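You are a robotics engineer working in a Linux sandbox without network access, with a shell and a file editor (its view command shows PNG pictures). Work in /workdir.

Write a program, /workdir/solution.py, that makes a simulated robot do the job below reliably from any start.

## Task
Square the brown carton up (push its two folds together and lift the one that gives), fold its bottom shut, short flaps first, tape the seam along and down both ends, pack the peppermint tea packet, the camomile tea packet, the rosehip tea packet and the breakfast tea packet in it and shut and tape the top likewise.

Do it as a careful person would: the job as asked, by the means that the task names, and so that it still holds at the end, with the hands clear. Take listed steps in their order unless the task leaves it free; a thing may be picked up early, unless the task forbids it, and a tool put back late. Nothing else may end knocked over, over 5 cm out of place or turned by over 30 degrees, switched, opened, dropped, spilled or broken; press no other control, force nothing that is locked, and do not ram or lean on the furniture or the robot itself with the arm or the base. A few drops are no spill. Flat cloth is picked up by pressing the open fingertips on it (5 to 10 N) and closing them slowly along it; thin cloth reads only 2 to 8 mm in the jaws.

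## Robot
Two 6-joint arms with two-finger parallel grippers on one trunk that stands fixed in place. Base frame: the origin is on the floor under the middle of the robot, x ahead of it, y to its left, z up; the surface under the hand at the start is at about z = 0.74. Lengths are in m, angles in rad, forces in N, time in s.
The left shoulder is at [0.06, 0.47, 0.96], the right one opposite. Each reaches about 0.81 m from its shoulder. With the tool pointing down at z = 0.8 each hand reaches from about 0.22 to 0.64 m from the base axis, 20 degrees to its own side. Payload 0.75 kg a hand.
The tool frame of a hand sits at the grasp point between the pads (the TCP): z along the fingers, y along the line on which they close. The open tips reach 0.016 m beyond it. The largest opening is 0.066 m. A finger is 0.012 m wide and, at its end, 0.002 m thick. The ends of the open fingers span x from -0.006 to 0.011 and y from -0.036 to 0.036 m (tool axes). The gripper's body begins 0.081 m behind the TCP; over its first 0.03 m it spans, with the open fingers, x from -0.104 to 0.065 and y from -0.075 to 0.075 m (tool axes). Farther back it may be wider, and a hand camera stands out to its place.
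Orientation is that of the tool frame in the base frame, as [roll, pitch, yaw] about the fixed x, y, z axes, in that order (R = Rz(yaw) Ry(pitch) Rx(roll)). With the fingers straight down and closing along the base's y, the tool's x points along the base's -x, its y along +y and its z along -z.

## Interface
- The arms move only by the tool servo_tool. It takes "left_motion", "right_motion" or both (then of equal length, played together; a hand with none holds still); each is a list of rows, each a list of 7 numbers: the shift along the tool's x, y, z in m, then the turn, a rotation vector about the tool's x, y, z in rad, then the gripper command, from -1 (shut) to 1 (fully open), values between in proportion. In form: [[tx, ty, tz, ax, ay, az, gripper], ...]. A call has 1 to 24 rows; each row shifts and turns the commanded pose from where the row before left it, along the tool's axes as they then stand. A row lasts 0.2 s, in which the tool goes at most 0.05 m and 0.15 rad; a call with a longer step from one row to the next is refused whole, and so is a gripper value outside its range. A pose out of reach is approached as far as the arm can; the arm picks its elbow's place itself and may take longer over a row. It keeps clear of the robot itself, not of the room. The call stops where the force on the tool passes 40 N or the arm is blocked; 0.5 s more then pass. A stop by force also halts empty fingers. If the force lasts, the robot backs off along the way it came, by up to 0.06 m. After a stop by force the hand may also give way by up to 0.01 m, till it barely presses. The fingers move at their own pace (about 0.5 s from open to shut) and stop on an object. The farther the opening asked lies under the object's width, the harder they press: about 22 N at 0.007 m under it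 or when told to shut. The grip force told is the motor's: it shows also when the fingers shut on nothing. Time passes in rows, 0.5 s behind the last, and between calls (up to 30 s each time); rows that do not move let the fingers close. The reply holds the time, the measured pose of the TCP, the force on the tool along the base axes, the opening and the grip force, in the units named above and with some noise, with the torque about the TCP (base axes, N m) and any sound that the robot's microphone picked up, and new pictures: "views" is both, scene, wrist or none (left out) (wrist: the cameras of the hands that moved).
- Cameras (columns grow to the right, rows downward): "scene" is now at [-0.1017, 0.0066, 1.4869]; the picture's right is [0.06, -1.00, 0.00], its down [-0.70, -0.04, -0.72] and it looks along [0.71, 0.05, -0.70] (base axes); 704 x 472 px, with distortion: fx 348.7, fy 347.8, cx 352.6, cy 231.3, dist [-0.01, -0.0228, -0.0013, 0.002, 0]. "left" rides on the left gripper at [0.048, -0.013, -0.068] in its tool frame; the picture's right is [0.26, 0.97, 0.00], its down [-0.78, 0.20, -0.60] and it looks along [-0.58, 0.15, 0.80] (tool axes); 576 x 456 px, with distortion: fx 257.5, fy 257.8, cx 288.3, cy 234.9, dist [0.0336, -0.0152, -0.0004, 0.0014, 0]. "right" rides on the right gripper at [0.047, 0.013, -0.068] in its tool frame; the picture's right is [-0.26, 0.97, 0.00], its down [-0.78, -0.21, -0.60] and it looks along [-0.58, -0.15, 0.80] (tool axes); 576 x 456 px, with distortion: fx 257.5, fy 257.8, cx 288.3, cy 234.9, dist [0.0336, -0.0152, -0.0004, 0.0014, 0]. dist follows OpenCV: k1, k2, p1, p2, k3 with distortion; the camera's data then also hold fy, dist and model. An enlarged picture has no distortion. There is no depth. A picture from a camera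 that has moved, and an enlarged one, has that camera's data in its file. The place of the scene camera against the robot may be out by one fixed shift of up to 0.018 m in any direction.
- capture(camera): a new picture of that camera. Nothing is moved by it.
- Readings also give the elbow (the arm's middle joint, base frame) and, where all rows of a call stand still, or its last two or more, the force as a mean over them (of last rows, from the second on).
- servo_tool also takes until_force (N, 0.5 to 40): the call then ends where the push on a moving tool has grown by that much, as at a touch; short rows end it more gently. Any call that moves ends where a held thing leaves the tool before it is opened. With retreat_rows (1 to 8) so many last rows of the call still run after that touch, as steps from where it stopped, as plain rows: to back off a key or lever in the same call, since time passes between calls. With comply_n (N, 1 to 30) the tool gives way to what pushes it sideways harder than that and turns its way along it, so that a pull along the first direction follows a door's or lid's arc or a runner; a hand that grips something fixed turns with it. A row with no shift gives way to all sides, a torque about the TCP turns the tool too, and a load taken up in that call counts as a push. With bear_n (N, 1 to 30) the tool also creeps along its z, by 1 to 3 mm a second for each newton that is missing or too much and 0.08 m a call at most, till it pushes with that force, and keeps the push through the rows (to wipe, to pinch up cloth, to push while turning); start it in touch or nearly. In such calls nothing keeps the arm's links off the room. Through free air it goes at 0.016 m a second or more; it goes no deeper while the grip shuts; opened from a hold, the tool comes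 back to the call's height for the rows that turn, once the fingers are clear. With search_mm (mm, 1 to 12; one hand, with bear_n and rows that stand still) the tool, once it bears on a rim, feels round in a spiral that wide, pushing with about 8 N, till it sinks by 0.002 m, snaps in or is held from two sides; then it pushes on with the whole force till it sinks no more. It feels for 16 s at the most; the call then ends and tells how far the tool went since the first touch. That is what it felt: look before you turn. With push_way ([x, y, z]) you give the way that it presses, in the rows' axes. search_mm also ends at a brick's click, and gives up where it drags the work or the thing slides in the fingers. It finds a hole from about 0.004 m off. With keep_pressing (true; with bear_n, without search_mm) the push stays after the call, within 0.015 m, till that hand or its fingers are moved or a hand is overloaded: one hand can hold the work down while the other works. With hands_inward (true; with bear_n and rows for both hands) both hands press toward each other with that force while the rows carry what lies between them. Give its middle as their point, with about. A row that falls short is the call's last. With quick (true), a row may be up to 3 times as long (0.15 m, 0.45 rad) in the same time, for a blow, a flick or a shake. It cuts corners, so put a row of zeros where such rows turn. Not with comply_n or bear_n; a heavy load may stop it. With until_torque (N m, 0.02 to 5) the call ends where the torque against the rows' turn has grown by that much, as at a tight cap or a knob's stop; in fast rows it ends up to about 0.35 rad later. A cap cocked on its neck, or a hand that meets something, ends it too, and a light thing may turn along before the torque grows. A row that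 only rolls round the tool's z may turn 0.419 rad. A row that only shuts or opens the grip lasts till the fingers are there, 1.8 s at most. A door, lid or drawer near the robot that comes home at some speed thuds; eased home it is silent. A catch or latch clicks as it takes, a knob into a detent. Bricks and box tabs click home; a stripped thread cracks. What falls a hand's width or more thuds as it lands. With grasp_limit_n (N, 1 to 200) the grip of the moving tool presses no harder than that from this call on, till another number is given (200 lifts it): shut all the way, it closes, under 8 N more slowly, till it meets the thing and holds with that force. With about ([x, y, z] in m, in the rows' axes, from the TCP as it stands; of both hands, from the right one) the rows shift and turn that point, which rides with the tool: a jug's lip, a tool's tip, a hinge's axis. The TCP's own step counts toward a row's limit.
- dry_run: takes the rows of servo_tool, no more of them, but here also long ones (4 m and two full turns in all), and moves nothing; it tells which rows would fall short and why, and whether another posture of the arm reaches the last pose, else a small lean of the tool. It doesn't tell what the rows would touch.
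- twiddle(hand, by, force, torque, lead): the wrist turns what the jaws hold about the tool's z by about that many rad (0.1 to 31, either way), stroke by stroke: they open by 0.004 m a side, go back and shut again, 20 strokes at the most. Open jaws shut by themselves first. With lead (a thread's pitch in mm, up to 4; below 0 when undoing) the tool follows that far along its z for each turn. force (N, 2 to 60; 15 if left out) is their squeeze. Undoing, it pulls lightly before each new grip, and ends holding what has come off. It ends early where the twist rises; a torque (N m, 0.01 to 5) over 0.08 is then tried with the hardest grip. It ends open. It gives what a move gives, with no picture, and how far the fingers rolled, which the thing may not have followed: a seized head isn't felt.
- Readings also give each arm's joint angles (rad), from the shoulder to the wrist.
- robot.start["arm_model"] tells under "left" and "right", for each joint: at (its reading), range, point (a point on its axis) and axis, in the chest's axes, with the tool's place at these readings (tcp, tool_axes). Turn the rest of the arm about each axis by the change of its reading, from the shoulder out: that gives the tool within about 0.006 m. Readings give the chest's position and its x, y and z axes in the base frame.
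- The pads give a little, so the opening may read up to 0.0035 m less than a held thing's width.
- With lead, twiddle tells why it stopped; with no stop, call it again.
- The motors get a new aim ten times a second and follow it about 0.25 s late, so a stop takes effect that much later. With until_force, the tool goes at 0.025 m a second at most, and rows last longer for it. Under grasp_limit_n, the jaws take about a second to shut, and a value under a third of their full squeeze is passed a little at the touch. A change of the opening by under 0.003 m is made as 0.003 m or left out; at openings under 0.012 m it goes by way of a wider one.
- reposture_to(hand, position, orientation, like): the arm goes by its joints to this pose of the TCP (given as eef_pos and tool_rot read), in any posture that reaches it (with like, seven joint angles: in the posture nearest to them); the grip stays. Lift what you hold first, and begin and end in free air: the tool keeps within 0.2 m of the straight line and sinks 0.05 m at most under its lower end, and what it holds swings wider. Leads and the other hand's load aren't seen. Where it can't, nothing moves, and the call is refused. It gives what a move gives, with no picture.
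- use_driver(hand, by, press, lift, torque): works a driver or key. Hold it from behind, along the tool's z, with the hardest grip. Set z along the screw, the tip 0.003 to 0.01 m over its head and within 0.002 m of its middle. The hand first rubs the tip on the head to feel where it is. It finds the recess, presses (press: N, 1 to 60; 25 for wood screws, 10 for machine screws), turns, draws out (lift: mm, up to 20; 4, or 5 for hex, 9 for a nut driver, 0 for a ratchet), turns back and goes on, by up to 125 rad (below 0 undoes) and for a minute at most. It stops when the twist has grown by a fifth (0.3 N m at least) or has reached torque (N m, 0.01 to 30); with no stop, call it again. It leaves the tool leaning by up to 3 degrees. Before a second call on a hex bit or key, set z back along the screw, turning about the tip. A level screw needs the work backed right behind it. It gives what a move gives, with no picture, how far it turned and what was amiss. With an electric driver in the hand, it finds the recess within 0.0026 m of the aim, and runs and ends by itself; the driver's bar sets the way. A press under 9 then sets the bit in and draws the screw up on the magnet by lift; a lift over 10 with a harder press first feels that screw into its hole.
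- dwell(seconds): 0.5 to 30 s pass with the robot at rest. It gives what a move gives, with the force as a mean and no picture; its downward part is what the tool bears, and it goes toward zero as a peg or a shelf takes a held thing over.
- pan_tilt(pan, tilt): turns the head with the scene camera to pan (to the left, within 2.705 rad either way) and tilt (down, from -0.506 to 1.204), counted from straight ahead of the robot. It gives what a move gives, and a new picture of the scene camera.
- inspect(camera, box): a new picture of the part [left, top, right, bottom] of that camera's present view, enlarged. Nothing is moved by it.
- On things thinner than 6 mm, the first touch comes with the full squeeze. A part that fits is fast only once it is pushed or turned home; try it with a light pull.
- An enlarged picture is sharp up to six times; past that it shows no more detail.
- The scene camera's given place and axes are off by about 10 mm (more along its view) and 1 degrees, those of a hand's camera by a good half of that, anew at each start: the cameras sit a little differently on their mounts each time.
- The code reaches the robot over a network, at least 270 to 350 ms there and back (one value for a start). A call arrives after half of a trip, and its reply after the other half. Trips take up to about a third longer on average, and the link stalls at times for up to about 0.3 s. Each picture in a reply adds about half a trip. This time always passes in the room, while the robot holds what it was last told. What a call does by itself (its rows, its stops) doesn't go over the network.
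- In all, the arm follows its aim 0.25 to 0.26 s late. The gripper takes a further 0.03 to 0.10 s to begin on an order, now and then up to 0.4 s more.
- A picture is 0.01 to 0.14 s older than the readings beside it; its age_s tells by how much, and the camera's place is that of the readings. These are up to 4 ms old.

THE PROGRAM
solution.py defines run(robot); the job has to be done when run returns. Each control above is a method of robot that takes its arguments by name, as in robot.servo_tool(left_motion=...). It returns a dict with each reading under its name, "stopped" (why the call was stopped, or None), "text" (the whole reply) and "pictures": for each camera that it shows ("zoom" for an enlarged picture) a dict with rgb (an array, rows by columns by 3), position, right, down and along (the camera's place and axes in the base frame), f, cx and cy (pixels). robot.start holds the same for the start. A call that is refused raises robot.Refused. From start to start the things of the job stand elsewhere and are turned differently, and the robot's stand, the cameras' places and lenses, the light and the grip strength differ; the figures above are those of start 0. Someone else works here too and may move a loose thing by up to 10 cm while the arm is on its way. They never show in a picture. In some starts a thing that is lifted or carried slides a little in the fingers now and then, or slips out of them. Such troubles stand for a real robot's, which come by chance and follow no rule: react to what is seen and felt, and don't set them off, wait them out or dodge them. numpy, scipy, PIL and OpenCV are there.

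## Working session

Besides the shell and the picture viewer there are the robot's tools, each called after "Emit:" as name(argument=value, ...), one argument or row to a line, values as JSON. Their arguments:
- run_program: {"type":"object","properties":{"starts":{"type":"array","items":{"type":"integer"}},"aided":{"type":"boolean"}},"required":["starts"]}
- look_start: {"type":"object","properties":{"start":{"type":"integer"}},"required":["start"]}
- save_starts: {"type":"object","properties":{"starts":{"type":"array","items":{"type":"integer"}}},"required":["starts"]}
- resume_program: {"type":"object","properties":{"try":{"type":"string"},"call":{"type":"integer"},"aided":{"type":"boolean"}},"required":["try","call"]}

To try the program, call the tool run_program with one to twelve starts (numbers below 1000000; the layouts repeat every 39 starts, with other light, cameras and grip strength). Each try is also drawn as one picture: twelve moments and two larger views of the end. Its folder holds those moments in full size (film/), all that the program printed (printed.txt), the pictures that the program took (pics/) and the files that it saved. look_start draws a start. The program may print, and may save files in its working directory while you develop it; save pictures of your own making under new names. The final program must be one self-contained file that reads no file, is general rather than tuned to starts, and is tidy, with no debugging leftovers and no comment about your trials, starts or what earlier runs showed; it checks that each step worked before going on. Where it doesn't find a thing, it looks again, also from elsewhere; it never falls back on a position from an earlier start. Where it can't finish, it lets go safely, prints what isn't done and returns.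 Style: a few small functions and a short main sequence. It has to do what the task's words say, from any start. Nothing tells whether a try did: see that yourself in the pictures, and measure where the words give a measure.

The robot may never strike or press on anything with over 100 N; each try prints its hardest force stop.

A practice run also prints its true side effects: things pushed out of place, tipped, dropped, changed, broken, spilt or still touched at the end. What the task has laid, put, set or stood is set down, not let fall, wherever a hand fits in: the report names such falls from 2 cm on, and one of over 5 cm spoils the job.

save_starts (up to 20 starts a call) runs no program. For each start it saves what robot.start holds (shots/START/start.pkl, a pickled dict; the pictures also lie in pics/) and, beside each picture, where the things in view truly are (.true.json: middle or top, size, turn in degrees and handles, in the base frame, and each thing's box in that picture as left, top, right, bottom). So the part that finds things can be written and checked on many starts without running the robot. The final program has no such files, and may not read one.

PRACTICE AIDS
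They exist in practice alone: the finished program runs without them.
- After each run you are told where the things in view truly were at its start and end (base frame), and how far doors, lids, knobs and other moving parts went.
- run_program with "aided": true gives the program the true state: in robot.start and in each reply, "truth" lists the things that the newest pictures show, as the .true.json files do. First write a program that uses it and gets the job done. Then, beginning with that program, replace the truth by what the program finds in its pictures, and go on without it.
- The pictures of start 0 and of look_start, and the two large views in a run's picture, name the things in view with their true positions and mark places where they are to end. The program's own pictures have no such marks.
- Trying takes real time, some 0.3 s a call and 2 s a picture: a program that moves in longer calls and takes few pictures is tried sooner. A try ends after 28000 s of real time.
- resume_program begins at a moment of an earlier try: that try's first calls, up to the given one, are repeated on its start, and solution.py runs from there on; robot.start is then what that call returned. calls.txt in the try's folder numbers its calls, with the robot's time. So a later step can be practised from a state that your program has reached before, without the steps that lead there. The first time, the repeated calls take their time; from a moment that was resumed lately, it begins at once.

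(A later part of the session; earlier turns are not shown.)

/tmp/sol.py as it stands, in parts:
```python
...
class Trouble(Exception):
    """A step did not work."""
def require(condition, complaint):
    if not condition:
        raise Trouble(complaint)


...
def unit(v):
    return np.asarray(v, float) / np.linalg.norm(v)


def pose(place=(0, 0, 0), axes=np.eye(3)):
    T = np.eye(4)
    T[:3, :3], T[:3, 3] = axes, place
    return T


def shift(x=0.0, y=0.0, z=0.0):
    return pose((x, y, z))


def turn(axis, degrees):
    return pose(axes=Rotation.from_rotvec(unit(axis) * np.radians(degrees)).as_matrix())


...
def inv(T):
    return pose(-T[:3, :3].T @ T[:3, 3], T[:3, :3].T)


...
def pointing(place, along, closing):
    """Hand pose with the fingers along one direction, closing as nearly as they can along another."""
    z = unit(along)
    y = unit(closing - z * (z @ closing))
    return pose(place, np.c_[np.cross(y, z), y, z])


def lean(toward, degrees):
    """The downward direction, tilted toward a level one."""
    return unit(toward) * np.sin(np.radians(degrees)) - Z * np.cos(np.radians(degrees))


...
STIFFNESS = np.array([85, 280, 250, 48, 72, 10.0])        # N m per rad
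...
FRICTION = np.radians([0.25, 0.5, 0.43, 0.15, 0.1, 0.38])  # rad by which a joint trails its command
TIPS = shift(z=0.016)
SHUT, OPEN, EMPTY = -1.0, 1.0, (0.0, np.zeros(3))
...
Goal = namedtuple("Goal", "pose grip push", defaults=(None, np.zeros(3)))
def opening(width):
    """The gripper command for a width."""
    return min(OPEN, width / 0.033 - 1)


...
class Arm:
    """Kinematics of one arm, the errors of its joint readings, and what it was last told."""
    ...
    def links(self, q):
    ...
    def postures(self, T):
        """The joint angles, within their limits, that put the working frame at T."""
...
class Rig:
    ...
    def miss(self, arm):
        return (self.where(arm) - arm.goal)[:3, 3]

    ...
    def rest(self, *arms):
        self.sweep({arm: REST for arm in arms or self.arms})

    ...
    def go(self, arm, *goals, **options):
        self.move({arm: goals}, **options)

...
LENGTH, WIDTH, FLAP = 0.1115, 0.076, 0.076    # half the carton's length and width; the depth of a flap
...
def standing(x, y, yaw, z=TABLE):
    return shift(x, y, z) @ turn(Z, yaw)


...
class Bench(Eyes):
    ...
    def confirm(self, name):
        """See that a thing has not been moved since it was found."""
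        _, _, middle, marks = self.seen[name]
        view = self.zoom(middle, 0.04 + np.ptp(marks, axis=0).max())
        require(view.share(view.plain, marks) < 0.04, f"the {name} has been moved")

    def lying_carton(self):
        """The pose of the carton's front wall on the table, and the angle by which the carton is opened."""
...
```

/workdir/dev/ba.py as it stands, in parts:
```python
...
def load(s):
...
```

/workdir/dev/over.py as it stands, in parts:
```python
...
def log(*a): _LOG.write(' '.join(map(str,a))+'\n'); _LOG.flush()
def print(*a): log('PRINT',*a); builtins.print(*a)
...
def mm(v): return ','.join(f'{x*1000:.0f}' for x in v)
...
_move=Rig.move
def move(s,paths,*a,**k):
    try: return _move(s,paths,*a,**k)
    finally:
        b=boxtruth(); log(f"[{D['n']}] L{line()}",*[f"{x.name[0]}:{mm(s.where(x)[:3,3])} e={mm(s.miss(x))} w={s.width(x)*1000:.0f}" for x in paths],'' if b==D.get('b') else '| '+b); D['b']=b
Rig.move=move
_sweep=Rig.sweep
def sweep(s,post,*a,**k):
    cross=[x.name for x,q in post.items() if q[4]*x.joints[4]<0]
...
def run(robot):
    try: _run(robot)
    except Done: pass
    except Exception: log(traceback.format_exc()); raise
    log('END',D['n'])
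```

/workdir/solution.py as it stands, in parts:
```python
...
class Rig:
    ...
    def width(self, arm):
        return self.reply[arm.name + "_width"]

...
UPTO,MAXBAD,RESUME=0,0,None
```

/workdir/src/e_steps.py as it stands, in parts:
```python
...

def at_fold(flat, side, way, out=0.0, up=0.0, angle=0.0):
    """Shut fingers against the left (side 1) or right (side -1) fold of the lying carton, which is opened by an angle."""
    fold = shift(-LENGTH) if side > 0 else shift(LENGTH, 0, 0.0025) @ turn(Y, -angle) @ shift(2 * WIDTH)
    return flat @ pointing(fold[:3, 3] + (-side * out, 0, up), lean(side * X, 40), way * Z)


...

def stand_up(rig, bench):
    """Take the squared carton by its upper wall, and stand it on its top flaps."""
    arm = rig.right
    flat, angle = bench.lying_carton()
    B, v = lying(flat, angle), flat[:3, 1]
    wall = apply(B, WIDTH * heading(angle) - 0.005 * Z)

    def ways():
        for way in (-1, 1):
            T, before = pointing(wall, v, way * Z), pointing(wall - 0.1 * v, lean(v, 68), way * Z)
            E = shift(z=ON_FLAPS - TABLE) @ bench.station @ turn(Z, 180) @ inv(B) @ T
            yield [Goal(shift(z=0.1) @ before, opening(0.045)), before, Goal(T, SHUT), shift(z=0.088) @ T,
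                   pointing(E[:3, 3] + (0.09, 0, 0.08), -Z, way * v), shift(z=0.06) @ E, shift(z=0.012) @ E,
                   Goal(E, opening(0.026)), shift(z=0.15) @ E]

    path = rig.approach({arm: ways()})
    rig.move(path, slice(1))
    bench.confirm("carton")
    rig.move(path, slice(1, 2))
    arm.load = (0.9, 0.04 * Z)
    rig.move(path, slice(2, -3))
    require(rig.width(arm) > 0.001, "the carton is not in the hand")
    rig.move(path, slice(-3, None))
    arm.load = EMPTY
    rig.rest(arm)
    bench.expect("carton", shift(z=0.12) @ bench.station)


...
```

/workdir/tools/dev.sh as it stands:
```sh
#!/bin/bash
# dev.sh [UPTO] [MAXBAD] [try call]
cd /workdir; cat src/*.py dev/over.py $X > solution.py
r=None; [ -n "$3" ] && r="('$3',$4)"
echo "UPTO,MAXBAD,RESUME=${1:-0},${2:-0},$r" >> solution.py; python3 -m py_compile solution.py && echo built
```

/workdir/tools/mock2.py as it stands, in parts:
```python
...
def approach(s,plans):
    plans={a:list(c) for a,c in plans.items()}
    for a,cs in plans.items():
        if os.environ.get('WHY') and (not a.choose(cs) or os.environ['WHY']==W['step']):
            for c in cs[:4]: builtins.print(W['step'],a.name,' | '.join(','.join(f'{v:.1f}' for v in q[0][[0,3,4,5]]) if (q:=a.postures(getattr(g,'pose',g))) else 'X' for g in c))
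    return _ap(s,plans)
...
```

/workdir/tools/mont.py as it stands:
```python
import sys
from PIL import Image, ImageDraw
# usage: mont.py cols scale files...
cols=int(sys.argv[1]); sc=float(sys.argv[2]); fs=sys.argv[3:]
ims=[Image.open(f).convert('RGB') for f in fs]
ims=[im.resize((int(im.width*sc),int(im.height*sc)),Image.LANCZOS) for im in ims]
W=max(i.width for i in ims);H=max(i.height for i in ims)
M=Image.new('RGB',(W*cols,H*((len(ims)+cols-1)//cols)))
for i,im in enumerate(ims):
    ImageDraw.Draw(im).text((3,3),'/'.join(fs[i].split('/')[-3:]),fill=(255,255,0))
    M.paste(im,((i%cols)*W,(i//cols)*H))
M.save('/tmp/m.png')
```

```bash
cd /workdir; cat runs/049_start0/log.txt; for s in 6 7; do echo; tail -32 runs/049_start$s/log.txt; done
```

```text
=== 1 calibrate () call 0 t=0.0
=== 2 survey () call 21 t=75.7
[23] see gun  498,-515,3  true 492,-519,3.0 
=== 3 lay_ready () call 23 t=77.1
[25] see lying_carton  472,-90,-95 2  box 467,-92,742,-96.0,t0 
[27] see packet ('peppermint tea',) 300,59,175  true 298,58,175.0 
[29] see packet ('camomile tea',) 348,257,2  true 345,256,-179.0 
[31] see packet ('rosehip tea',) 475,135,40  true 473,135,41.0 
[33] see packet ('breakfast tea',) 472,240,22  true 472,240,-158.0 
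[37] L870/839/825 l:475,136,765 e=0,1,2 w=46 | box 467,-92,742,-96.0,t0 bw178 lw2
[38] L870/839/827 l:473,137,814 e=-2,1,-4 w=46 
[41] L870/839 l:455,326,862 e=0,1,-1 w=62 | box 467,-92,742,-96.0,t0 lw2
[43] see packet ('rosehip tea',) 455,325,45  true 453,326,45.0 
[49] L870/839/825 l:301,60,763 e=1,1,0 w=46 | bw178 lw2
[50] L870/839/827 l:299,60,815 e=-1,1,-3 w=46 
[53] L870/839 l:365,357,862 e=0,2,-1 w=62 | lw2
[55] see packet ('peppermint tea',) 364,356,45  true 363,358,-135.0 
[59] L878 l:372,50,834 e=-2,1,-3 w=0 r:388,-227,840 e=-2,-1,-1 w=0 | box 397,-43,742,-91.0,t0 bw178 lw2
[61] see lying_carton  401,-42,-91 2  box 397,-43,742,-91.0,t0 
[62] see packet ('peppermint tea',) 363,356,45  true 363,358,-135.0 
[63] see packet ('camomile tea',) 347,257,2  true 345,256,-179.0 
[64] see packet ('rosehip tea',) 455,326,45  true 453,326,45.0 
[65] see packet ('breakfast tea',) 471,240,22  true 472,240,-158.0 
[69] L870/839/825 l:469,240,764 e=-3,0,1 w=46 | bw178 lw2
[70] L870/839/827 l:469,239,814 e=-2,-1,-4 w=46 
[73] L870/839 l:484,250,860 e=-1,0,-3 w=62 | lw2
[75] see packet ('breakfast tea',) 489,253,43  true 488,255,-135.0 
=== 4 square_up () call 75 t=189.2
[76] see lying_carton  402,-42,-91 2  box 397,-43,742,-91.0,t0 
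[78] L894 SWEEP left cross=True dq=[ 0.001 -0.001  0.001  0.     0.002 -0.005] to [ 0.558  0.482  1.868 -2.086 -0.678 -0.28 ]
[80] L909 l:402,85,741 e=-2,1,1 w=0 r:396,-319,740 e=-2,0,-1 w=0 | box 397,-43,742,-91.0,t0 bw178 lw2
[81] L911 l:405,83,740 e=1,6,-1 w=0 r:397,-312,746 e=-0,-1,-1 w=0 
[83] L913 l:403,71,741 e=-0,2,0 w=0 r:394,-300,748 e=-4,5,1 w=0 | box 397,-41,742,-91.0,t0 bw178 lw2
[84] L915 l:391,59,741 e=-13,-11,0 w=0 r:391,-288,775 e=-7,14,2 w=0 | box 395,-54,742,-90.0,t0 bw178 lw2
TROUBLE at [1347, 915, 1289, 310, 21]
Trouble('the left hand is not where it was sent')
END 85

=== 1 calibrate () call 0 t=0.0
=== 2 survey () call 21 t=75.7
[23] see gun  471,-444,11  true 475,-445,12.0 
=== 3 lay_ready () call 23 t=77.1
[25] see lying_carton  452,-28,-117 2  box 451,-30,742,-117.0,t0 
[27] see packet ('peppermint tea',) 396,255,52  true 397,256,53.0 
[29] see packet ('camomile tea',) 283,263,97  true 283,264,-81.0 
[31] see packet ('rosehip tea',) 521,161,5  true 525,163,-175.0 
[33] see packet ('breakfast tea',) 580,258,139  true 581,259,-42.0 
[37] L870/839/825 l:394,255,764 e=-2,0,1 w=46 | bw178 lw2
[38] L870/839/827 l:394,255,817 e=-2,-0,-1 w=46 
[41] L870/839 l:396,371,864 e=1,1,1 w=62 | lw2
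[43] see packet ('peppermint tea',) 393,371,45  true 395,374,45.0 
[47] L870/839/825 l:519,161,765 e=-2,-0,2 w=46 | box 451,-30,742,-117.0,t0 bw178 lw2
[48] L870/839/827 l:518,162,814 e=-2,0,-4 w=46 
[51] L870/839 l:485,326,863 e=0,1,-0 w=62 | box 451,-30,742,-117.0,t0 lw2
[53] see packet ('rosehip tea',) 489,325,0  true 490,327,180.0 
[57] L878 l:368,118,834 e=-1,2,-3 w=0 r:387,-151,838 e=-3,-0,-3 w=0 | bw178 lw2
[59] see lying_carton  395,33,-89 2  box 396,33,742,-89.0,t0 
[60] see packet ('peppermint tea',) 393,371,45  true 395,374,45.0 
[61] see packet ('camomile tea',) 283,263,97  true 283,264,-81.0 
[62] see packet ('rosehip tea',) 488,325,-180  true 490,327,180.0 
[63] see packet ('breakfast tea',) 580,257,137  true 581,259,-42.0 
=== 4 square_up () call 63 t=151.8
[64] see lying_carton  395,32,-89 2  box 396,33,742,-89.0,t0 
[68] L909 l:391,160,741 e=-2,2,2 w=0 r:399,-246,741 e=0,-1,0 w=0 | box 396,33,742,-89.0,t0 bw178 lw2
[69] L911 l:394,157,741 e=1,6,0 w=0 r:399,-238,746 e=0,-0,-2 w=0 
[71] L913 l:393,145,742 e=-0,1,1 w=0 r:397,-227,750 e=-2,4,1 w=0 | box 396,34,742,-89.0,t0 bw178 lw2
[72] L915 l:382,133,742 e=-12,-11,1 w=0 r:389,-214,776 e=-10,14,2 w=0 | box 394,22,742,-89.0,t0 bw178 lw2
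TROUBLE at [1347, 915, 1289, 310, 21]
Trouble('the left hand is not where it was sent')
END 73

[57] L870/839/825 l:533,68,768 e=-1,-3,5 w=46 | bw178 lw2
[58] L870/839/827 l:531,71,812 e=-4,0,-6 w=46 
[61] L870/839 l:451,370,853 e=-4,-0,-1 w=62 | lw2
[63] see packet ('rosehip tea',) 483,342,136  true 486,338,135.0 
[66] L878 r:390,-122,838 e=-0,-0,-3 w=0 | box 390,-48,742,-91.0,t0 bw178 lw2
[68] see lying_carton  391,-45,-90 2  box 390,-48,742,-91.0,t0 
[69] see packet ('peppermint tea',) 274,193,90  true 275,190,-89.0 
[70] see packet ('camomile tea',) 381,279,136  true 382,276,-45.0 
[71] see packet ('rosehip tea',) 483,342,136  true 486,338,135.0 
[72] see packet ('breakfast tea',) 507,228,159  true 509,224,157.0 
=== 4 square_up () call 72 t=166.1
[73] see lying_carton  391,-45,-90 2  box 390,-48,742,-91.0,t0 
[77] L909 l:389,80,740 e=-2,-1,1 w=0 r:392,-321,741 e=1,1,-0 w=0 
[78] L911 l:392,76,740 e=2,3,-1 w=0 r:391,-313,748 e=0,2,1 w=0 
[80] L913 l:385,65,740 e=-6,-1,-1 w=0 r:389,-307,749 e=-2,2,1 w=0 | box 390,-49,742,-90.0,t0 bw178 lw2
[81] L915 l:387,64,741 e=-4,-2,-0 w=0 r:388,-306,771 e=-3,-0,-3 w=0 | box 391,-49,749,-90.0,t4 bw178 lw2
[82] L916 l:386,64,741 e=-5,-2,-0 w=0 r:387,-304,773 e=-4,1,-1 w=0 | box 390,-50,742,-91.0,t0 bw168 lw12
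[83] L919 l:387,64,741 e=-4,-3,-0 w=0 r:389,-286,820 e=-2,-1,-2 w=0 | box 391,-51,742,-90.0,t0 bw149 lw31
[84] L919 l:388,64,741 e=-3,-3,-0 w=0 r:390,-267,846 e=-1,-3,-4 w=0 | box 391,-51,742,-90.0,t0 bw137 lw43
[85] L919 l:388,64,741 e=-3,-2,-0 w=0 r:390,-238,869 e=-1,-5,-5 w=0 | box 392,-50,742,-90.0,t0 bw122 lw58
[86] L919 l:387,64,740 e=-4,-2,-1 w=0 r:391,-202,886 e=-0,-6,-3 w=0 | box 392,-51,742,-90.0,t0 bw107 lw73
[87] L921 l:390,130,835 e=-0,4,-5 w=0 | box 394,19,809,-91.0,t13 bw126 lw54
[90] L924 r:389,-162,887 e=-2,-6,-7 w=0 | box 404,44,761,-93.0,t10 bw162 lw18
[91] L924 r:391,-125,882 e=0,-7,-7 w=0 
[92] L924 r:394,-89,867 e=3,-8,-7 w=0 
[93] L924 r:395,-58,840 e=4,-11,-8 w=0 
[95] L925 r:392,-190,992 e=1,-2,-2 w=0 
[97] BAD sight (14, array([  0.415,   0.054, -96.266])) in=0.98 plain=0.01 ring=0.27 edge=51
[99] see lying_carton  414,54,-96 14  box 404,44,761,-93.0,t10 
TROUBLE at [1347, 927, 21]
Trouble('the carton has not stayed square')
END 100
```

```bash
cd /workdir && cat dev/f2.py dev/e7.py; ls runs/049_start0 runs/049_start0/film runs/049_start0/pics | head -120 | tr '\n' ' '
```

```text
def run(robot):
    g=Rig(robot,('014_start28',31)); L,R=g.arms
    g.k['scene']=dict(g.call('pan_tilt',pan=-0.12,tilt=0.85)['pictures']['scene'],rgb=None)
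    g.T['red tape gun']={'centre':[0.576,-0.466,0.769],'yaw':10}
    G=gun_true(g); H=pointing([-0.029,-0.0165,-0.022],lean(X,35),Y); T=G@H
    g.go(R,Goal(shift(z=0.08)@T,0.3)); g.go(R,T,speed=0.06); g.settle(R); gun_show(g,'at')
    g.go(R,Goal(T,SHUT),rest=3,views='wrist'); gun_show(g,'shut'); g.zoom(G[:3,3])
    R.frame=TIPS@inv(H)@ROLLER; R.load=(4.4,A(-0.115,0.05,0))
    g.go(R,shift(z=0.12)@R.goal,speed=0.08,views='wrist'); gun_show(g,'lifted')
    P=A(0.45,-0.36,TABLE+0.012)
    g.go(R,gunpose(P+Z*0.06,180,0),views='wrist'); gun_show(g,'upright'); g.zoom(P+Z*0.1); g.mark()
    g.go(R,gunpose(P+Z*0.01,180,10),speed=0.06); g.settle(R); gun_show(g,'near')
    g.go(R,Goal(gunpose(P,180,10),push=(0,0,-5)),speed=0.03,views='wrist'); gun_show(g,'press'); g.zoom(P,0.12)
    for d in (0.03,0.06,0.12):
        g.go(R,Goal(gunpose(P-X*d,180,10),push=(0,0,-5)),speed=0.03,views='wrist'); gun_show(g,f'd {d}'); g.zoom(P-X*0.05,0.12)
    g.mark()
def run(robot):
    b=Bot(robot,('010_start28',17))
    o=A(0.458,-0.087,0.74); u=-Y; v=X
    pl=b.pose('left')[0]; pr=b.pose('right')[0]
    e=lambda a:0.15*(u*np.cos(np.radians(a))+Z*np.sin(np.radians(a)))
    arc=lambda a:pr-e(73.6)+e(a)-Z*0.012+X*0.006
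    b.move(right=(arc(82),)); brief(b,'82','left','right')
    b.move(left=(pl+A(-0.03,0.1,0.2),)); brief(b,'left off','right')
    b.move(left=(pl+A(-0.1,0.15,0.25),))
    last=82
    for a in (100,120,140,120,100,90):
        b.move(right=[(arc(x),) for x in np.linspace(last,a,2+abs(a-last)//4)[1:]],hold=1); last=a; brief(b,f'arc {a}','right')
    b.move(right=(arc(90)+A(0,0,0.04),),step=0.008); brief(b,'off','right')
    b.call('dwell',seconds=5); brief(b,'5s')
    b.call('dwell',seconds=10); b.carton()
    b.zoom(o+u*0.075+Z*0.05,0.3)
runs/049_start0: calls.txt film film.png fit022_ok.jpg fit023_ok.jpg fit024_ok.jpg fit025_ok.jpg fit026_ok.jpg fit027_ok.jpg fit028_ok.jpg fit029_ok.jpg fit030_ok.jpg fit031_ok.jpg fit032_ok.jpg fit033_ok.jpg fit043_ok.jpg fit055_ok.jpg fit061_ok.jpg fit062_ok.jpg fit063_ok.jpg fit064_ok.jpg fit065_ok.jpg fit075_ok.jpg fit076_ok.jpg log.txt pics printed.txt solution.py st0.pkl st21.pkl st23.pkl st75.pkl  runs/049_start0/film: 00_0s.png 01_17s.png 02_30s.png 03_57s.png 04_77s.png 05_86s.png 06_91s.png 07_108s.png 08_127s.png 09_159s.png 10_179s.png 11_211s.png  runs/049_start0/pics: 000_left.json 000_left.png 000_right.json 000_right.png 000_scene.json 000_scene.png 005_scene.json 005_scene.png 006_zoom.json 006_zoom.png 007_zoom.json 007_zoom.png 008_zoom.json 008_zoom.png 009_zoom.json 009_zoom.png 010_zoom.json 010_zoom.png 011_zoom.json 011_zoom.png 012_left.json 012_left.png 012_right.json 012_right.png 016_left.json 016_left.png 016_right.json 016_right.png 017_left.json 017_left.png 017_right.json 017_right.png 019_left.json 019_left.png 019_right.json 019_right.png 022_left.json 022_left.png 022_right.json 022_right.png 023_left.json 023_left.png 023_right.json 023_right.png 025_left.json 025_left.png 025_right.json 025_right.png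 026_left.json 026_left.png 026_right.json 026_right.png 030_scene.json 030_scene.png 031_zoom.json 031_zoom.png 032_scene.json 032_scene.png 033_zoom.json 033_zoom.png 034_scene.json 034_scene.png 035_zoom.json 035_zoom.png 036_scene.json 036_scene.png 037_zoom.json 037_zoom.png 038_scene.json 038_scene.png 039_zoom.json 
```

View /workdir/runs/049_start0/film.png

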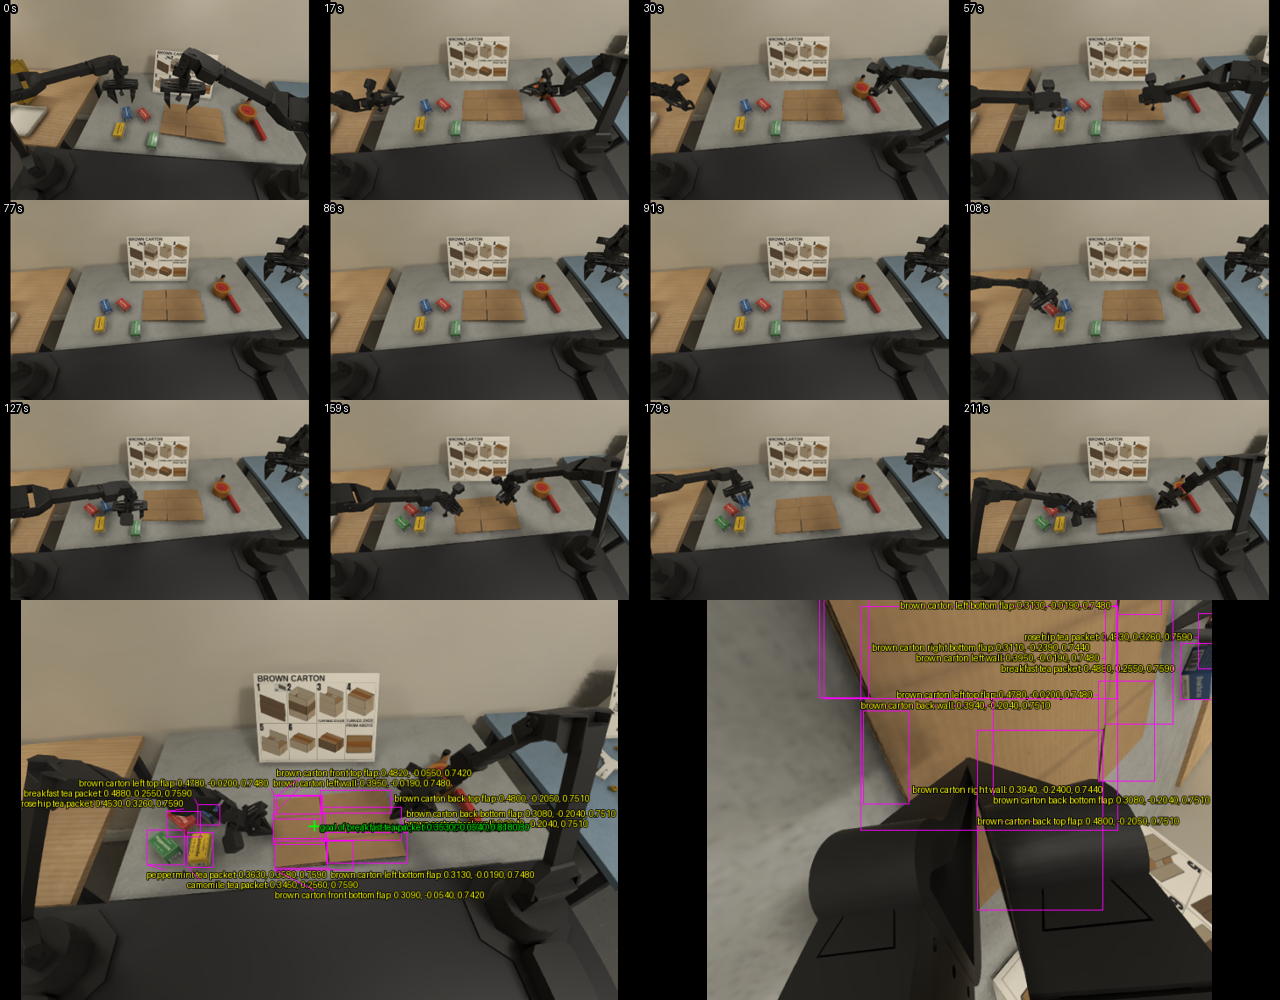

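```bash
cd /workdir && python3 - <<'EOF'
s=open('src/e_steps.py').read()
a=s.index('def at_fold('); b=s.index('def stand_up(')
s=s[:a]+'''GAUGE = 0.0095   # the opening at which, with one fingertip on the table, the other meets the middle of the right fold


def at_fold(flat, side, way, angle=2.0, out=-0.0015, up=0.0):
    """A fingertip against the left (side 1) or right (side -1) fold of the lying carton, which is opened by an angle."""
    fold = shift(-LENGTH, 0, 0.001) if side > 0 else shift(LENGTH, 0, 0.002) @ turn(Y, -angle) @ shift(2 * WIDTH)
    return flat @ pointing(fold[:3, 3] + (-side * out, 0, up), lean(side * X, 40), way * Z) @ shift(y=-way * (side < 0) * GAUGE / 2)


def square_up(rig, bench):
    """Push the two folds together and lift the one that gives, so far over that the carton springs back square."""
    left, right = rig.arms
    flat, angle = bench.lying_carton()
    arc = [(angle, 8), *((a, force) for a, force in ((12, 8), (13, 20), (32, 14), (45, 10), (60, 10), (72, 9), (84, 8)) if a > angle)]
    over = (96, 8), (110, 6), (124, 4), (137, 3), (120, 3), (100, 3), (86, 2)
    paths = rig.approach({arm: [[Goal(at_fold(flat, arm.side, way, angle, 0.03, 0.09), grip), *(at_fold(flat, arm.side, way, a) for a, _ in (*arc, *over))]
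                                for way in (1, -1)] for arm, grip in ((left, SHUT), (right, opening(GAUGE)))})
    bench.confirm("carton")

    def at(arm, *place):
        return at_fold(flat, arm.side, np.sign(paths[arm][0].pose[2, 1]), *place)

    def lifting(angle, force):
        return Goal(at(right, angle), push=(flat @ turn(Y, -angle))[:3, :3] @ (-force, 0, min(angle / 40, 1.2)))

    def bracing(angle, force):
        return Goal(at(left), push=-lifting(angle, force).push * (1, 1, 0) - 3 * Z)

    rig.move({arm: [at(arm, angle, 0.012, 0.008), *(Goal(at(arm, angle, out), push=(arm.side * inward * flat[:3, 0] - 3 * Z) * (angle < 5))
                                                    for out, inward in ((0.012, 0), (0.01, 2), (-0.0015, 2), (-0.0015, 8)))] for arm in rig.arms})
    for stage in arc:
        rig.move({left: [bracing(*stage)], right: [lifting(*stage)]}, tolerance=0.03)
        slack = (rig.miss(right) - rig.miss(left)) @ unit((right.goal - left.goal)[:3, 3])
        require(slack > -0.014, "the finger has slipped off the fold")
        if slack > 0.009:
            rig.move({left: [bracing(angle, 8)], right: [lifting(angle, 8)]})
            raise Trouble("the fold does not give")
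    rig.go(left, at(left, 0, 0.015, 0.008), at(left, 0, 0.06, 0.1))
    rig.rest(left)
    rig.go(right, *(lifting(*stage) for stage in over), at(right, 86, 0.02, 0.1))
    rig.rest(right)
    require(bench.lying_carton()[1] > 70, "the carton has not stayed square")


'''+s[b:]
open('src/e_steps.py','w').write(s)
EOF
tools/dev.sh 0 0 049_start0 75
```

```text
built
```

Emit:
resume_program(
  try="049_start0",
  call=75,
  aided=true,
)

```text
start 0: the program crashed; ended at 190 s after 0 calls; force stops 0; side effects: none; picture: runs/050_start0/film.png
truly, at the start (base frame, m): brown carton middle [0.467, -0.092, 0.742], turned -96.0 degrees; peppermint tea packet middle [0.298, 0.058, 0.759], turned 175.0 degrees; brown carton inside top [0.425, -0.088, 0.818], turned -96.0 degrees; camomile tea packet middle [0.345, 0.256, 0.759], turned -179.0 degrees; rosehip tea packet middle [0.473, 0.135, 0.759], turned 41.0 degrees; breakfast tea packet middle [0.472, 0.24, 0.759], turned -158.0 degrees; brown carton left bottom flap middle [0.388, -0.049, 0.748], turned to 0.0 degrees (shut 90.0, open 0.0); brown carton front bottom flap middle [0.381, -0.083, 0.742], turned to 0.0 degrees (shut 90.0, open 0.0); brown carton left wall middle [0.47, -0.057, 0.748], turned to 2.0 degrees (shut 90.0, open 0.0); brown carton back bottom flap middle [0.365, -0.232, 0.751], turned to 0.0 degrees (shut 90.0, open 0.0); brown carton left top flap middle [0.552, -0.066, 0.748], turned to 0.0 degrees (shut 90.0, open 0.0); brown carton back wall middle [0.451, -0.241, 0.751], turned to 178.0 degrees (shut 90.0, open 0.0); brown carton front top flap middle [0.552, -0.101, 0.742], turned to 0.0 degrees (shut 90.0, open 0.0)
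truly, at the end (base frame, m): brown carton middle [0.397, -0.043, 0.742], turned -91.0 degrees; peppermint tea packet middle [0.363, 0.358, 0.759], turned -135.0 degrees; brown carton inside top [0.355, -0.042, 0.818], turned -91.0 degrees; camomile tea packet middle [0.345, 0.256, 0.759], turned -179.0 degrees; rosehip tea packet middle [0.453, 0.326, 0.759], turned 45.0 degrees; breakfast tea packet middle [0.488, 0.255, 0.759], turned -135.0 degrees; red tape gun middle [0.492, -0.519, 0.769], turned 3.0 degrees
truly, parts that move: brown carton left bottom flap turns from 90 (shut) to 0 (open) degrees: 0 at the start, 0 to 0 on the way, 0 at the end; brown carton front bottom flap turns from 90 (shut) to 0 (open) degrees: 0 at the start, 0 to 0.1 on the way, 0.1 at the end; brown carton left wall turns from 90 (shut) to 0 (open) degrees: 2 at the start, 2 to 2 on the way, 2 at the end; brown carton back bottom flap turns from 90 (shut) to 0 (open) degrees: 0 at the start, 0 to 0 on the way, 0 at the end; brown carton left top flap turns from 90 (shut) to 0 (open) degrees: 0 at the start, 0 to 0 on the way, 0 at the end; brown carton back wall turns from 90 (shut) to 0 (open) degrees: 178 at the start, 178 to 178 on the way, 178 at the end; brown carton front top flap turns from 90 (shut) to 0 (open) degrees: 0 at the start, 0 to 0 on the way, 0 at the end; brown carton back top flap turns from 90 (shut) to 0 (open) degrees: 0 at the start, 0 to 0 on the way, 0 at the end
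Traceback (most recent call last):
  File "solution.py", line 1353, in run
    try: _run(robot)
         ~~~~^^^^^^^
  File "solution.py", line 1243, in run
    bench = Bench(rig)
  File "solution.py", line 644, in __init__
    super().__init__(rig)
    ~~~~~~~~~~~~~~~~^^^^^
  File "solution.py", line 456, in __init__
    self.rig, self.scene, self.table = rig, rig.reply["pictures"]["scene"], None
                                            ~~~~~~~~~~~~~~~~~~~~~^^^^^^^^^
KeyError: 'scene'
```

```bash
cd /workdir && cat > tools/t.sh <<'EOF'
#!/bin/bash
# t.sh [lines] : tail the logs of the last run(s)
cd /workdir; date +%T; n=${2:-$(ls runs | cut -d_ -f1 | sort -n | tail -1)}; for d in runs/${n}_*; do echo "## $d"; tail -${1:-25} $d/log.txt | cut -c1-${W:-170}; done
EOF
chmod +x tools/t.sh; tools/t.sh 90
```

```text
04:50:53
## runs/050_start0
Traceback (most recent call last):
  File "solution.py", line 1353, in run
    try: _run(robot)
         ~~~~^^^^^^^
  File "solution.py", line 1243, in run
    bench = Bench(rig)
  File "solution.py", line 644, in __init__
    super().__init__(rig)
    ~~~~~~~~~~~~~~~~^^^^^
  File "solution.py", line 456, in __init__
    self.rig, self.scene, self.table = rig, rig.reply["pictures"]["scene"], None
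                                            ~~~~~~~~~~~~~~~~~~~~~^^^^^^^^^
KeyError: 'scene'
```

```bash
cd /workdir && python3 - <<'EOF'
s=open('dev/over.py').read()
s=s.replace("def run(robot):\n","def run(robot):\n    if RESUME: robot.start['pictures']=pickle.load(open('/workdir/shots/0/start.pkl','rb'))['pictures']\n")
open('dev/over.py','w').write(s)
EOF
tools/dev.sh 0 0 049_start0 75
```

```text
built
```

Emit:
resume_program(
  try="049_start0",
  call=75,
  aided=true,
)

```text
start 0: the program ran to its end; ended at 206 s after 6 calls; force stops 1, the hardest at 40 N; side effects: none; picture: runs/051_start0/film.png
truly, at the start (base frame, m): brown carton middle [0.467, -0.092, 0.742], turned -96.0 degrees; peppermint tea packet middle [0.298, 0.058, 0.759], turned 175.0 degrees; brown carton inside top [0.425, -0.088, 0.818], turned -96.0 degrees; camomile tea packet middle [0.345, 0.256, 0.759], turned -179.0 degrees; rosehip tea packet middle [0.473, 0.135, 0.759], turned 41.0 degrees; breakfast tea packet middle [0.472, 0.24, 0.759], turned -158.0 degrees; brown carton left bottom flap middle [0.388, -0.049, 0.748], turned to 0.0 degrees (shut 90.0, open 0.0); brown carton front bottom flap middle [0.381, -0.083, 0.742], turned to 0.0 degrees (shut 90.0, open 0.0); brown carton left wall middle [0.47, -0.057, 0.748], turned to 2.0 degrees (shut 90.0, open 0.0); brown carton back bottom flap middle [0.365, -0.232, 0.751], turned to 0.0 degrees (shut 90.0, open 0.0); brown carton left top flap middle [0.552, -0.066, 0.748], turned to 0.0 degrees (shut 90.0, open 0.0); brown carton back wall middle [0.451, -0.241, 0.751], turned to 178.0 degrees (shut 90.0, open 0.0); brown carton front top flap middle [0.552, -0.101, 0.742], turned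 to 0.0 degrees (shut 90.0, open 0.0)
truly, at the end (base frame, m): brown carton middle [0.396, -0.047, 0.742], turned -91.0 degrees; peppermint tea packet middle [0.363, 0.358, 0.759], turned -135.0 degrees; brown carton inside top [0.354, -0.046, 0.818], turned -91.0 degrees; camomile tea packet middle [0.345, 0.256, 0.759], turned -179.0 degrees; rosehip tea packet middle [0.453, 0.326, 0.759], turned 45.0 degrees; breakfast tea packet middle [0.488, 0.255, 0.759], turned -135.0 degrees; brown carton left wall middle [0.397, -0.011, 0.748], turned to 2.0 degrees (shut 90.0, open 0.0); brown carton right wall middle [0.392, -0.232, 0.744], turned to 2.0 degrees (shut 90.0, open 0.0); brown carton left top flap middle [0.479, -0.013, 0.748], turned to 0.0 degrees (shut 90.0, open 0.0); brown carton right top flap middle [0.474, -0.233, 0.744], turned to -0.0 degrees (shut 90.0, open 0.0); brown carton left bottom flap middle [0.314, -0.01, 0.748], turned to 0.0 degrees (shut 90.0, open 0.0); brown carton right bottom flap middle [0.31, -0.23, 0.744], turned to -0.0 degrees (shut 90.0, open 0.0); brown carton back wall middle [0.393, -0.196, 0.751], turned to 178.0 degrees (shut 90.0, open 0.0); brown carton front top flap middle [0.482, -0.048, 0.742], turned to 0.0 degrees (shut 90.0, open 0.0); brown carton back top flap middle [0.479, -0.198, 0.751], turned to 0.0 degrees (shut 90.0, open 0.0); brown carton front bottom flap middle [0.31, -0.045, 0.742], turned to 0.1 degrees (shut 90.0, open 0.0)
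truly, parts that move: brown carton left bottom flap turns from 90 (shut) to 0 (open) degrees: 0 at the start, 0 to 0 on the way, 0 at the end; brown carton front bottom flap turns from 90 (shut) to 0 (open) degrees: 0 at the start, 0 to 0.1 on the way, 0.1 at the end; brown carton left wall turns from 90 (shut) to 0 (open) degrees: 2 at the start, 2 to 2 on the way, 2 at the end; brown carton back bottom flap turns from 90 (shut) to 0 (open) degrees: 0 at the start, 0 to 0 on the way, 0 at the end; brown carton left top flap turns from 90 (shut) to 0 (open) degrees: 0 at the start, 0 to 0 on the way, 0 at the end; brown carton back wall turns from 90 (shut) to 0 (open) degrees: 178 at the start, 178 to 178 on the way, 178 at the end; brown carton front top flap turns from 90 (shut) to 0 (open) degrees: 0 at the start, 0 to 0 on the way, 0 at the end; brown carton right wall turns from 90 (shut) to 0 (open) degrees: 2 at the start, 2 to 2 on the way, 2 at the end
```

```bash
cd /workdir && tools/t.sh 90
```

```text
04:52:24
## runs/051_start0
=== 4 square_up () call 75 t=189.7
[76] see lying_carton  401,-42,-91 2  box 397,-43,742,-91.0,t0 
[78] L898 SWEEP left cross=True dq=[-0.001 -0.002  0.    -0.004 -0.002  0.001] to [ 0.601  0.483  1.817 -2.13  -0.677 -0.185]
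   [80] >> ['stops so far: 1, the hardest at 40 N', 'stopped in row 11 (right hand): the force on the tool passed its limit at 40 N (the readings are from after the stop)
[80] L911 l:405,69,741 e=0,0,0 w=0 r:400,-311,745 e=0,0,0 w=10 | box 396,-47,742,-91.0,t0 bw178 lw2 rw2
TROUBLE at [1344, 911, 1286, 307, 265, 1278, 233]
Trouble('a move was stopped: stopped in row 11 (right hand): the force on the tool passed its limit at 40 N (the readings are from after the stop); the commanded pose is 
END 81
```

```bash
cd /workdir && tail -3 runs/051_start0/calls.txt | cut -c1-400; grep -A3 "stops so far" runs/051_start0/log.txt | cut -c1-700; cat > /tmp/k.py <<'EOF'
import glob
exec(''.join(open(f).read() for f in sorted(glob.glob('src/*.py'))))
np.set_printoptions(precision=2,suppress=True,linewidth=200)
flat=standing(.401,-.042,-91)
for a in (Arm('left',1),Arm('right',-1)):
  for way in (1,-1):
    for q in a.postures(at_fold(flat,a.side,way)):
        T,P,H=a.links(q); J=np.cross(H,(T@TIPS)[:3,3]-P); C=J.T@np.diag(1/STIFFNESS)@J
        J6=np.c_[J,H]; print(a.name,way,q,'\n',np.linalg.inv(C)/1000,'\nfriction reading per joint\n',(np.linalg.inv(J6)*(STIFFNESS*FRICTION))[:3])
EOF
python3 /tmp/k.py
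```

```text
79 201.9 s inspect
80 205.4 s servo_tool
81 205.8 s inspect
   [80] >> ['stops so far: 1, the hardest at 40 N', 'stopped in row 11 (right hand): the force on the tool passed its limit at 40 N (the readings are from after the stop); the commanded pose is now the measured one']
[80] L911 l:405,69,741 e=0,0,0 w=0 r:400,-311,745 e=0,0,0 w=10 | box 396,-47,742,-91.0,t0 bw178 lw2 rw2
TROUBLE at [1344, 911, 1286, 307, 265, 1278, 233]
Trouble('a move was stopped: stopped in row 11 (right hand): the force on the tool passed its limit at 40 N (the readings are from after the stop); the commanded pose is now the measured one')
left 1 [0.65 0.74 1.72 1.23 0.58 2.73] 
 [[ 0.9  -0.93 -0.83]
 [-0.93  1.61  1.17]
 [-0.83  1.17  1.64]] 
friction reading per joint
 [[-0.52  3.97 -7.07 -0.47  0.19  0.21]
 [-0.68 -3.03  5.39  0.19  0.07 -0.23]
 [-0.   -6.24  1.1  -0.36  0.08  0.22]]
left 1 [ 0.65  0.74  1.72 -1.91 -0.58 -0.41] 
 [[ 0.9  -0.93 -0.83]
 [-0.93  1.61  1.17]
 [-0.83  1.17  1.64]] 
friction reading per joint
 [[-0.52  3.97 -7.07 -0.47 -0.19  0.21]
 [-0.68 -3.03  5.39  0.19 -0.07 -0.23]
 [-0.   -6.24  1.1  -0.36 -0.08  0.22]]
left -1 [ 0.65  0.74  1.72  1.23  0.58 -0.41] 
 [[ 0.9  -0.93 -0.83]
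 [-0.93  1.61  1.17]
 [-0.83  1.17  1.64]] 
friction reading per joint
 [[-0.52  3.97 -7.07 -0.47  0.19  0.21]
 [-0.68 -3.03  5.39  0.19  0.07 -0.23]
 [-0.   -6.24  1.1  -0.36  0.08  0.22]]
left -1 [ 0.65  0.74  1.72 -1.91 -0.58  2.73] 
 [[ 0.9  -0.93 -0.83]
 [-0.93  1.61  1.17]
 [-0.83  1.17  1.64]] 
friction reading per joint
 [[-0.52  3.97 -7.07 -0.47 -0.19  0.21]
 [-0.68 -3.03  5.39  0.19 -0.07 -0.23]
 [-0.   -6.24  1.1  -0.36 -0.08  0.22]]
right 1 [ 0.07  0.56  2.15  1.18  0.77 -0.93] 
 [[ 0.97  0.53 -0.83]
 [ 0.53  0.94 -0.74]
 [-0.83 -0.74  2.16]] 
friction reading per joint
 [[-0.08  3.58 -7.37 -0.32  0.13  0.21]
 [ 1.1   0.25 -0.53  0.26 -0.14  0.06]
 [-0.   -7.84  1.11 -0.31  0.13  0.23]]
right 1 [ 0.07  0.56  2.15 -1.97 -0.77  2.21] 
 [[ 0.97  0.53 -0.83]
 [ 0.53  0.94 -0.74]
 [-0.83 -0.74  2.16]] 
friction reading per joint
 [[-0.08  3.58 -7.37 -0.32 -0.13  0.21]
 [ 1.1   0.25 -0.53  0.26  0.14  0.06]
 [ 0.   -7.84  1.11 -0.31 -0.13  0.23]]
right -1 [0.07 0.56 2.15 1.18 0.77 2.21] 
 [[ 0.97  0.53 -0.83]
 [ 0.53  0.94 -0.74]
 [-0.83 -0.74  2.16]] 
friction reading per joint
 [[-0.08  3.58 -7.37 -0.32  0.13  0.21]
 [ 1.1   0.25 -0.53  0.26 -0.14  0.06]
 [-0.   -7.84  1.11 -0.31  0.13  0.23]]
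right -1 [ 0.07  0.56  2.15 -1.97 -0.77 -0.93] 
 [[ 0.97  0.53 -0.83]
 [ 0.53  0.94 -0.74]
 [-0.83 -0.74  2.16]] 
friction reading per joint
 [[-0.08  3.58 -7.37 -0.32 -0.13  0.21]
 [ 1.1   0.25 -0.53  0.26  0.14  0.06]
 [ 0.   -7.84  1.11 -0.31 -0.13  0.23]]
```

```bash
cd /workdir && python3 - <<'EOF'
s=open('dev/over.py').read()
s=s.replace('''def move(s,paths,*a,**k):
''','''FINE=()
def move(s,paths,*a,**k):
    n=len(next(iter(paths.values()))[a[0] if a else slice(None)])
    if D['k'] in FINE and n>1:
        for i in range(n): move(s,{x:list(g)[a[0] if a else slice(None)][i:i+1] for x,g in paths.items()},**(k if i==n-1 else dict(k,tolerance=1)))
        return
''').replace("w={s.width(x)*1000:.0f}\"","w={s.width(x)*1000:.0f} F={mm(np.array(s.reply[x.name+'_contact_force'])/1000)}\"")
open('dev/over.py','w').write(s)
s=open('tools/dev.sh').read().replace('; python3 -m','; echo "FINE=[$FINE]" >> solution.py; python3 -m')
open('tools/dev.sh','w').write(s)
EOF
FINE=4 tools/dev.sh 0 0 049_start0 75
```

```text
built
```

Emit:
resume_program(
  try="049_start0",
  call=75,
  aided=true,
)

```text
start 0: the program ran to its end; ended at 262 s after 34 calls; force stops 0; side effects: none; picture: runs/052_start0/film.png
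truly, at the start (base frame, m): brown carton middle [0.467, -0.092, 0.742], turned -96.0 degrees; peppermint tea packet middle [0.298, 0.058, 0.759], turned 175.0 degrees; brown carton inside top [0.425, -0.088, 0.818], turned -96.0 degrees; camomile tea packet middle [0.345, 0.256, 0.759], turned -179.0 degrees; rosehip tea packet middle [0.473, 0.135, 0.759], turned 41.0 degrees; breakfast tea packet middle [0.472, 0.24, 0.759], turned -158.0 degrees; brown carton left bottom flap middle [0.388, -0.049, 0.748], turned to 0.0 degrees (shut 90.0, open 0.0); brown carton front bottom flap middle [0.381, -0.083, 0.742], turned to 0.0 degrees (shut 90.0, open 0.0); brown carton left wall middle [0.47, -0.057, 0.748], turned to 2.0 degrees (shut 90.0, open 0.0); brown carton back bottom flap middle [0.365, -0.232, 0.751], turned to 0.0 degrees (shut 90.0, open 0.0); brown carton left top flap middle [0.552, -0.066, 0.748], turned to 0.0 degrees (shut 90.0, open 0.0); brown carton back wall middle [0.451, -0.241, 0.751], turned to 178.0 degrees (shut 90.0, open 0.0); brown carton front top flap middle [0.552, -0.101, 0.742], turned to 0.0 degrees (shut 90.0, open 0.0)
truly, at the end (base frame, m): brown carton middle [0.397, -0.047, 0.742], turned -92.0 degrees; peppermint tea packet middle [0.363, 0.358, 0.759], turned -135.0 degrees; camomile tea packet middle [0.345, 0.256, 0.759], turned -179.0 degrees; rosehip tea packet middle [0.453, 0.326, 0.759], turned 45.0 degrees; breakfast tea packet middle [0.488, 0.255, 0.759], turned -135.0 degrees; red tape gun middle [0.492, -0.519, 0.769], turned 3.0 degrees
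truly, parts that move: brown carton left bottom flap turns from 90 (shut) to 0 (open) degrees: 0 at the start, 0 to 0 on the way, 0 at the end; brown carton front bottom flap turns from 90 (shut) to 0 (open) degrees: 0 at the start, 0 to 0.1 on the way, 0.1 at the end; brown carton left wall turns from 90 (shut) to 0 (open) degrees: 2 at the start, 2 to 135 on the way, 80.8 at the end; brown carton back bottom flap turns from 90 (shut) to 0 (open) degrees: 0 at the start, 0 to 0 on the way, 0 at the end; brown carton left top flap turns from 90 (shut) to 0 (open) degrees: 0 at the start, 0 to 0 on the way, 0 at the end; brown carton back wall turns from 90 (shut) to 0 (open) degrees: 178 at the start, 45 to 178 on the way, 99.2 at the end; brown carton front top flap turns from 90 (shut) to 0 (open) degrees: 0 at the start, 0 to 0.1 on the way, 0.1 at the end; brown carton right wall turns from 90 (shut) to 0 (open) degrees: 2 at the start, 2 to 135 on the way, 80.8 at the end
```

```bash
cd /workdir && tools/t.sh 90
```

```text
04:55:25
## runs/052_start0
=== 4 square_up () call 75 t=189.7
[76] see lying_carton  401,-42,-91 2  box 397,-43,742,-91.0,t0 
[78] L898 SWEEP left cross=True dq=[-0.003  0.     0.    -0.001 -0.003 -0.006] to [ 0.601  0.483  1.817 -2.13  -0.677 -0.185]
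[80] L911 l:404,82,750 e=1,1,1 w=0 F=-3,4,2 r:397,-321,752 e=-1,0,-1 w=10 F=-4,0,3 | box 397,-43,742,-91.0,t0 bw178 lw2 rw2
[81] L911 l:402,83,740 e=-1,2,-1 w=0 F=-5,7,7 r:395,-321,744 e=-2,-0,-0 w=9 F=-6,-4,11 
[82] L911 l:403,82,740 e=0,2,-1 w=0 F=-4,8,8 r:396,-322,744 e=-1,-3,-0 w=9 F=-8,-8,13 
[83] L911 l:405,73,740 e=2,5,-1 w=0 F=-4,5,4 r:400,-318,744 e=2,-10,-0 w=10 F=-9,-17,23 
[84] L911 l:400,66,740 e=-3,-2,-1 w=0 F=-4,12,4 r:399,-310,744 e=1,-2,-0 w=9 F=-6,-10,6 | box 396,-46,743,-91.0,t0 bw178 lw2 rw2
[85] L914 l:400,66,740 e=-3,-2,-1 w=0 F=-4,11,5 r:399,-310,744 e=2,-2,-1 w=9 F=-5,-9,2 
[86] L914 l:400,65,741 e=-3,-2,-0 w=0 F=-2,8,3 r:399,-308,768 e=2,-4,-2 w=8 F=3,-10,-4 | box 396,-45,751,-91.0,t3 bw178 lw2 rw2
[87] L914 l:400,65,740 e=-3,-2,-1 w=0 F=-2,21,0 r:396,-306,772 e=-1,-2,-2 w=7 F=4,-19,-2 | box 396,-45,744,-92.0,t1 bw167 lw13 rw13
[88] L914 l:400,65,740 e=-3,-3,-1 w=0 F=-1,10,3 r:398,-286,819 e=0,-1,-0 w=9 F=-2,-13,2 | box 397,-46,744,-92.0,t1 bw146 lw34 rw34
[89] L914 l:400,65,740 e=-3,-3,-1 w=0 F=-2,7,3 r:398,-264,847 e=0,-1,0 w=9 F=0,-7,1 | box 397,-46,744,-92.0,t1 bw133 lw47 rw47
[90] L914 l:400,65,740 e=-3,-2,-1 w=0 F=-1,7,4 r:400,-233,870 e=1,-1,-0 w=10 F=-2,-7,3 | box 397,-46,744,-92.0,t1 bw118 lw62 rw62
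[91] L914 l:400,65,740 e=-3,-3,-1 w=0 F=-0,4,3 r:400,-204,882 e=1,-1,-1 w=10 F=-1,-5,2 | box 397,-47,744,-92.0,t1 bw106 lw74 rw74
[92] L914 l:400,65,740 e=-3,-3,-1 w=0 F=1,2,5 r:401,-174,888 e=1,-3,-2 w=11 F=-3,-5,8 | box 397,-47,745,-92.0,t2 bw94 lw86 rw86
[93] L920 l:401,85,746 e=-2,1,-3 w=0 F=4,-4,-3 | box 396,-47,742,-92.0,t0 bw95 lw85 rw85
[94] L920 l:403,129,839 e=-1,0,-2 w=0 F=4,-3,-4 
[96] L921 SWEEP left cross=True dq=[ 0.002 -0.    -0.003 -0.002  0.001 -0.003] to [-0.3 -0.4  1.9  0.   1.6  0. ]
[97] L922 r:401,-142,889 e=2,-2,-2 w=11 F=-3,-2,8 | box 396,-46,742,-92.0,t0 bw83 lw97 rw97
[98] L922 r:403,-107,880 e=2,-4,-2 w=11 F=-3,-3,5 | box 396,-46,742,-92.0,t0 bw69 lw111 rw111
[99] L922 r:402,-74,863 e=1,-3,-2 w=10 F=-4,-3,3 | box 396,-46,742,-92.0,t0 bw55 lw125 rw125
[100] L922 r:406,-48,848 e=4,-3,5 w=10 F=-5,-8,9 | box 400,-40,742,-92.0,t0 bw45 lw135 rw135
[101] L922 r:398,-79,866 e=-2,1,-4 w=10 F=5,4,-1 | box 397,-47,742,-92.0,t0 bw57 lw123 rw123
[102] L922 r:398,-128,887 e=-2,1,-2 w=10 F=6,4,-0 | box 397,-47,742,-92.0,t0 bw78 lw102 rw102
[103] L922 r:397,-163,890 e=-2,4,-1 w=10 F=5,3,0 | box 397,-47,742,-92.0,t0 bw91 lw89 rw89
[104] L922 r:397,-185,990 e=-2,3,-1 w=10 F=0,0,-4 | box 397,-47,742,-92.0,t0 bw99 lw81 rw81
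[106] BAD sight (38, array([ 0.39 , -0.067, -3.151])) in=0.95 plain=0.04 ring=0.15 edge=273
[108] see lying_carton  391,-61,-4 14  box 397,-47,742,-92.0,t0 
TROUBLE at [1349, 924, 21]
Trouble('the carton has not stayed square')
END 109
```

```bash
cd /workdir && python3 tools/mont.py 2 0.9 runs/052_start0/fit10*.jpg; ls runs/052_start0/pics
```

```text
099_zoom.json
099_zoom.png
100_zoom.json
100_zoom.png
104_zoom.json
104_zoom.png
135_zoom.json
135_zoom.png
136_scene.json
136_scene.png
137_zoom.json
137_zoom.png
138_zoom.json
138_zoom.png
```

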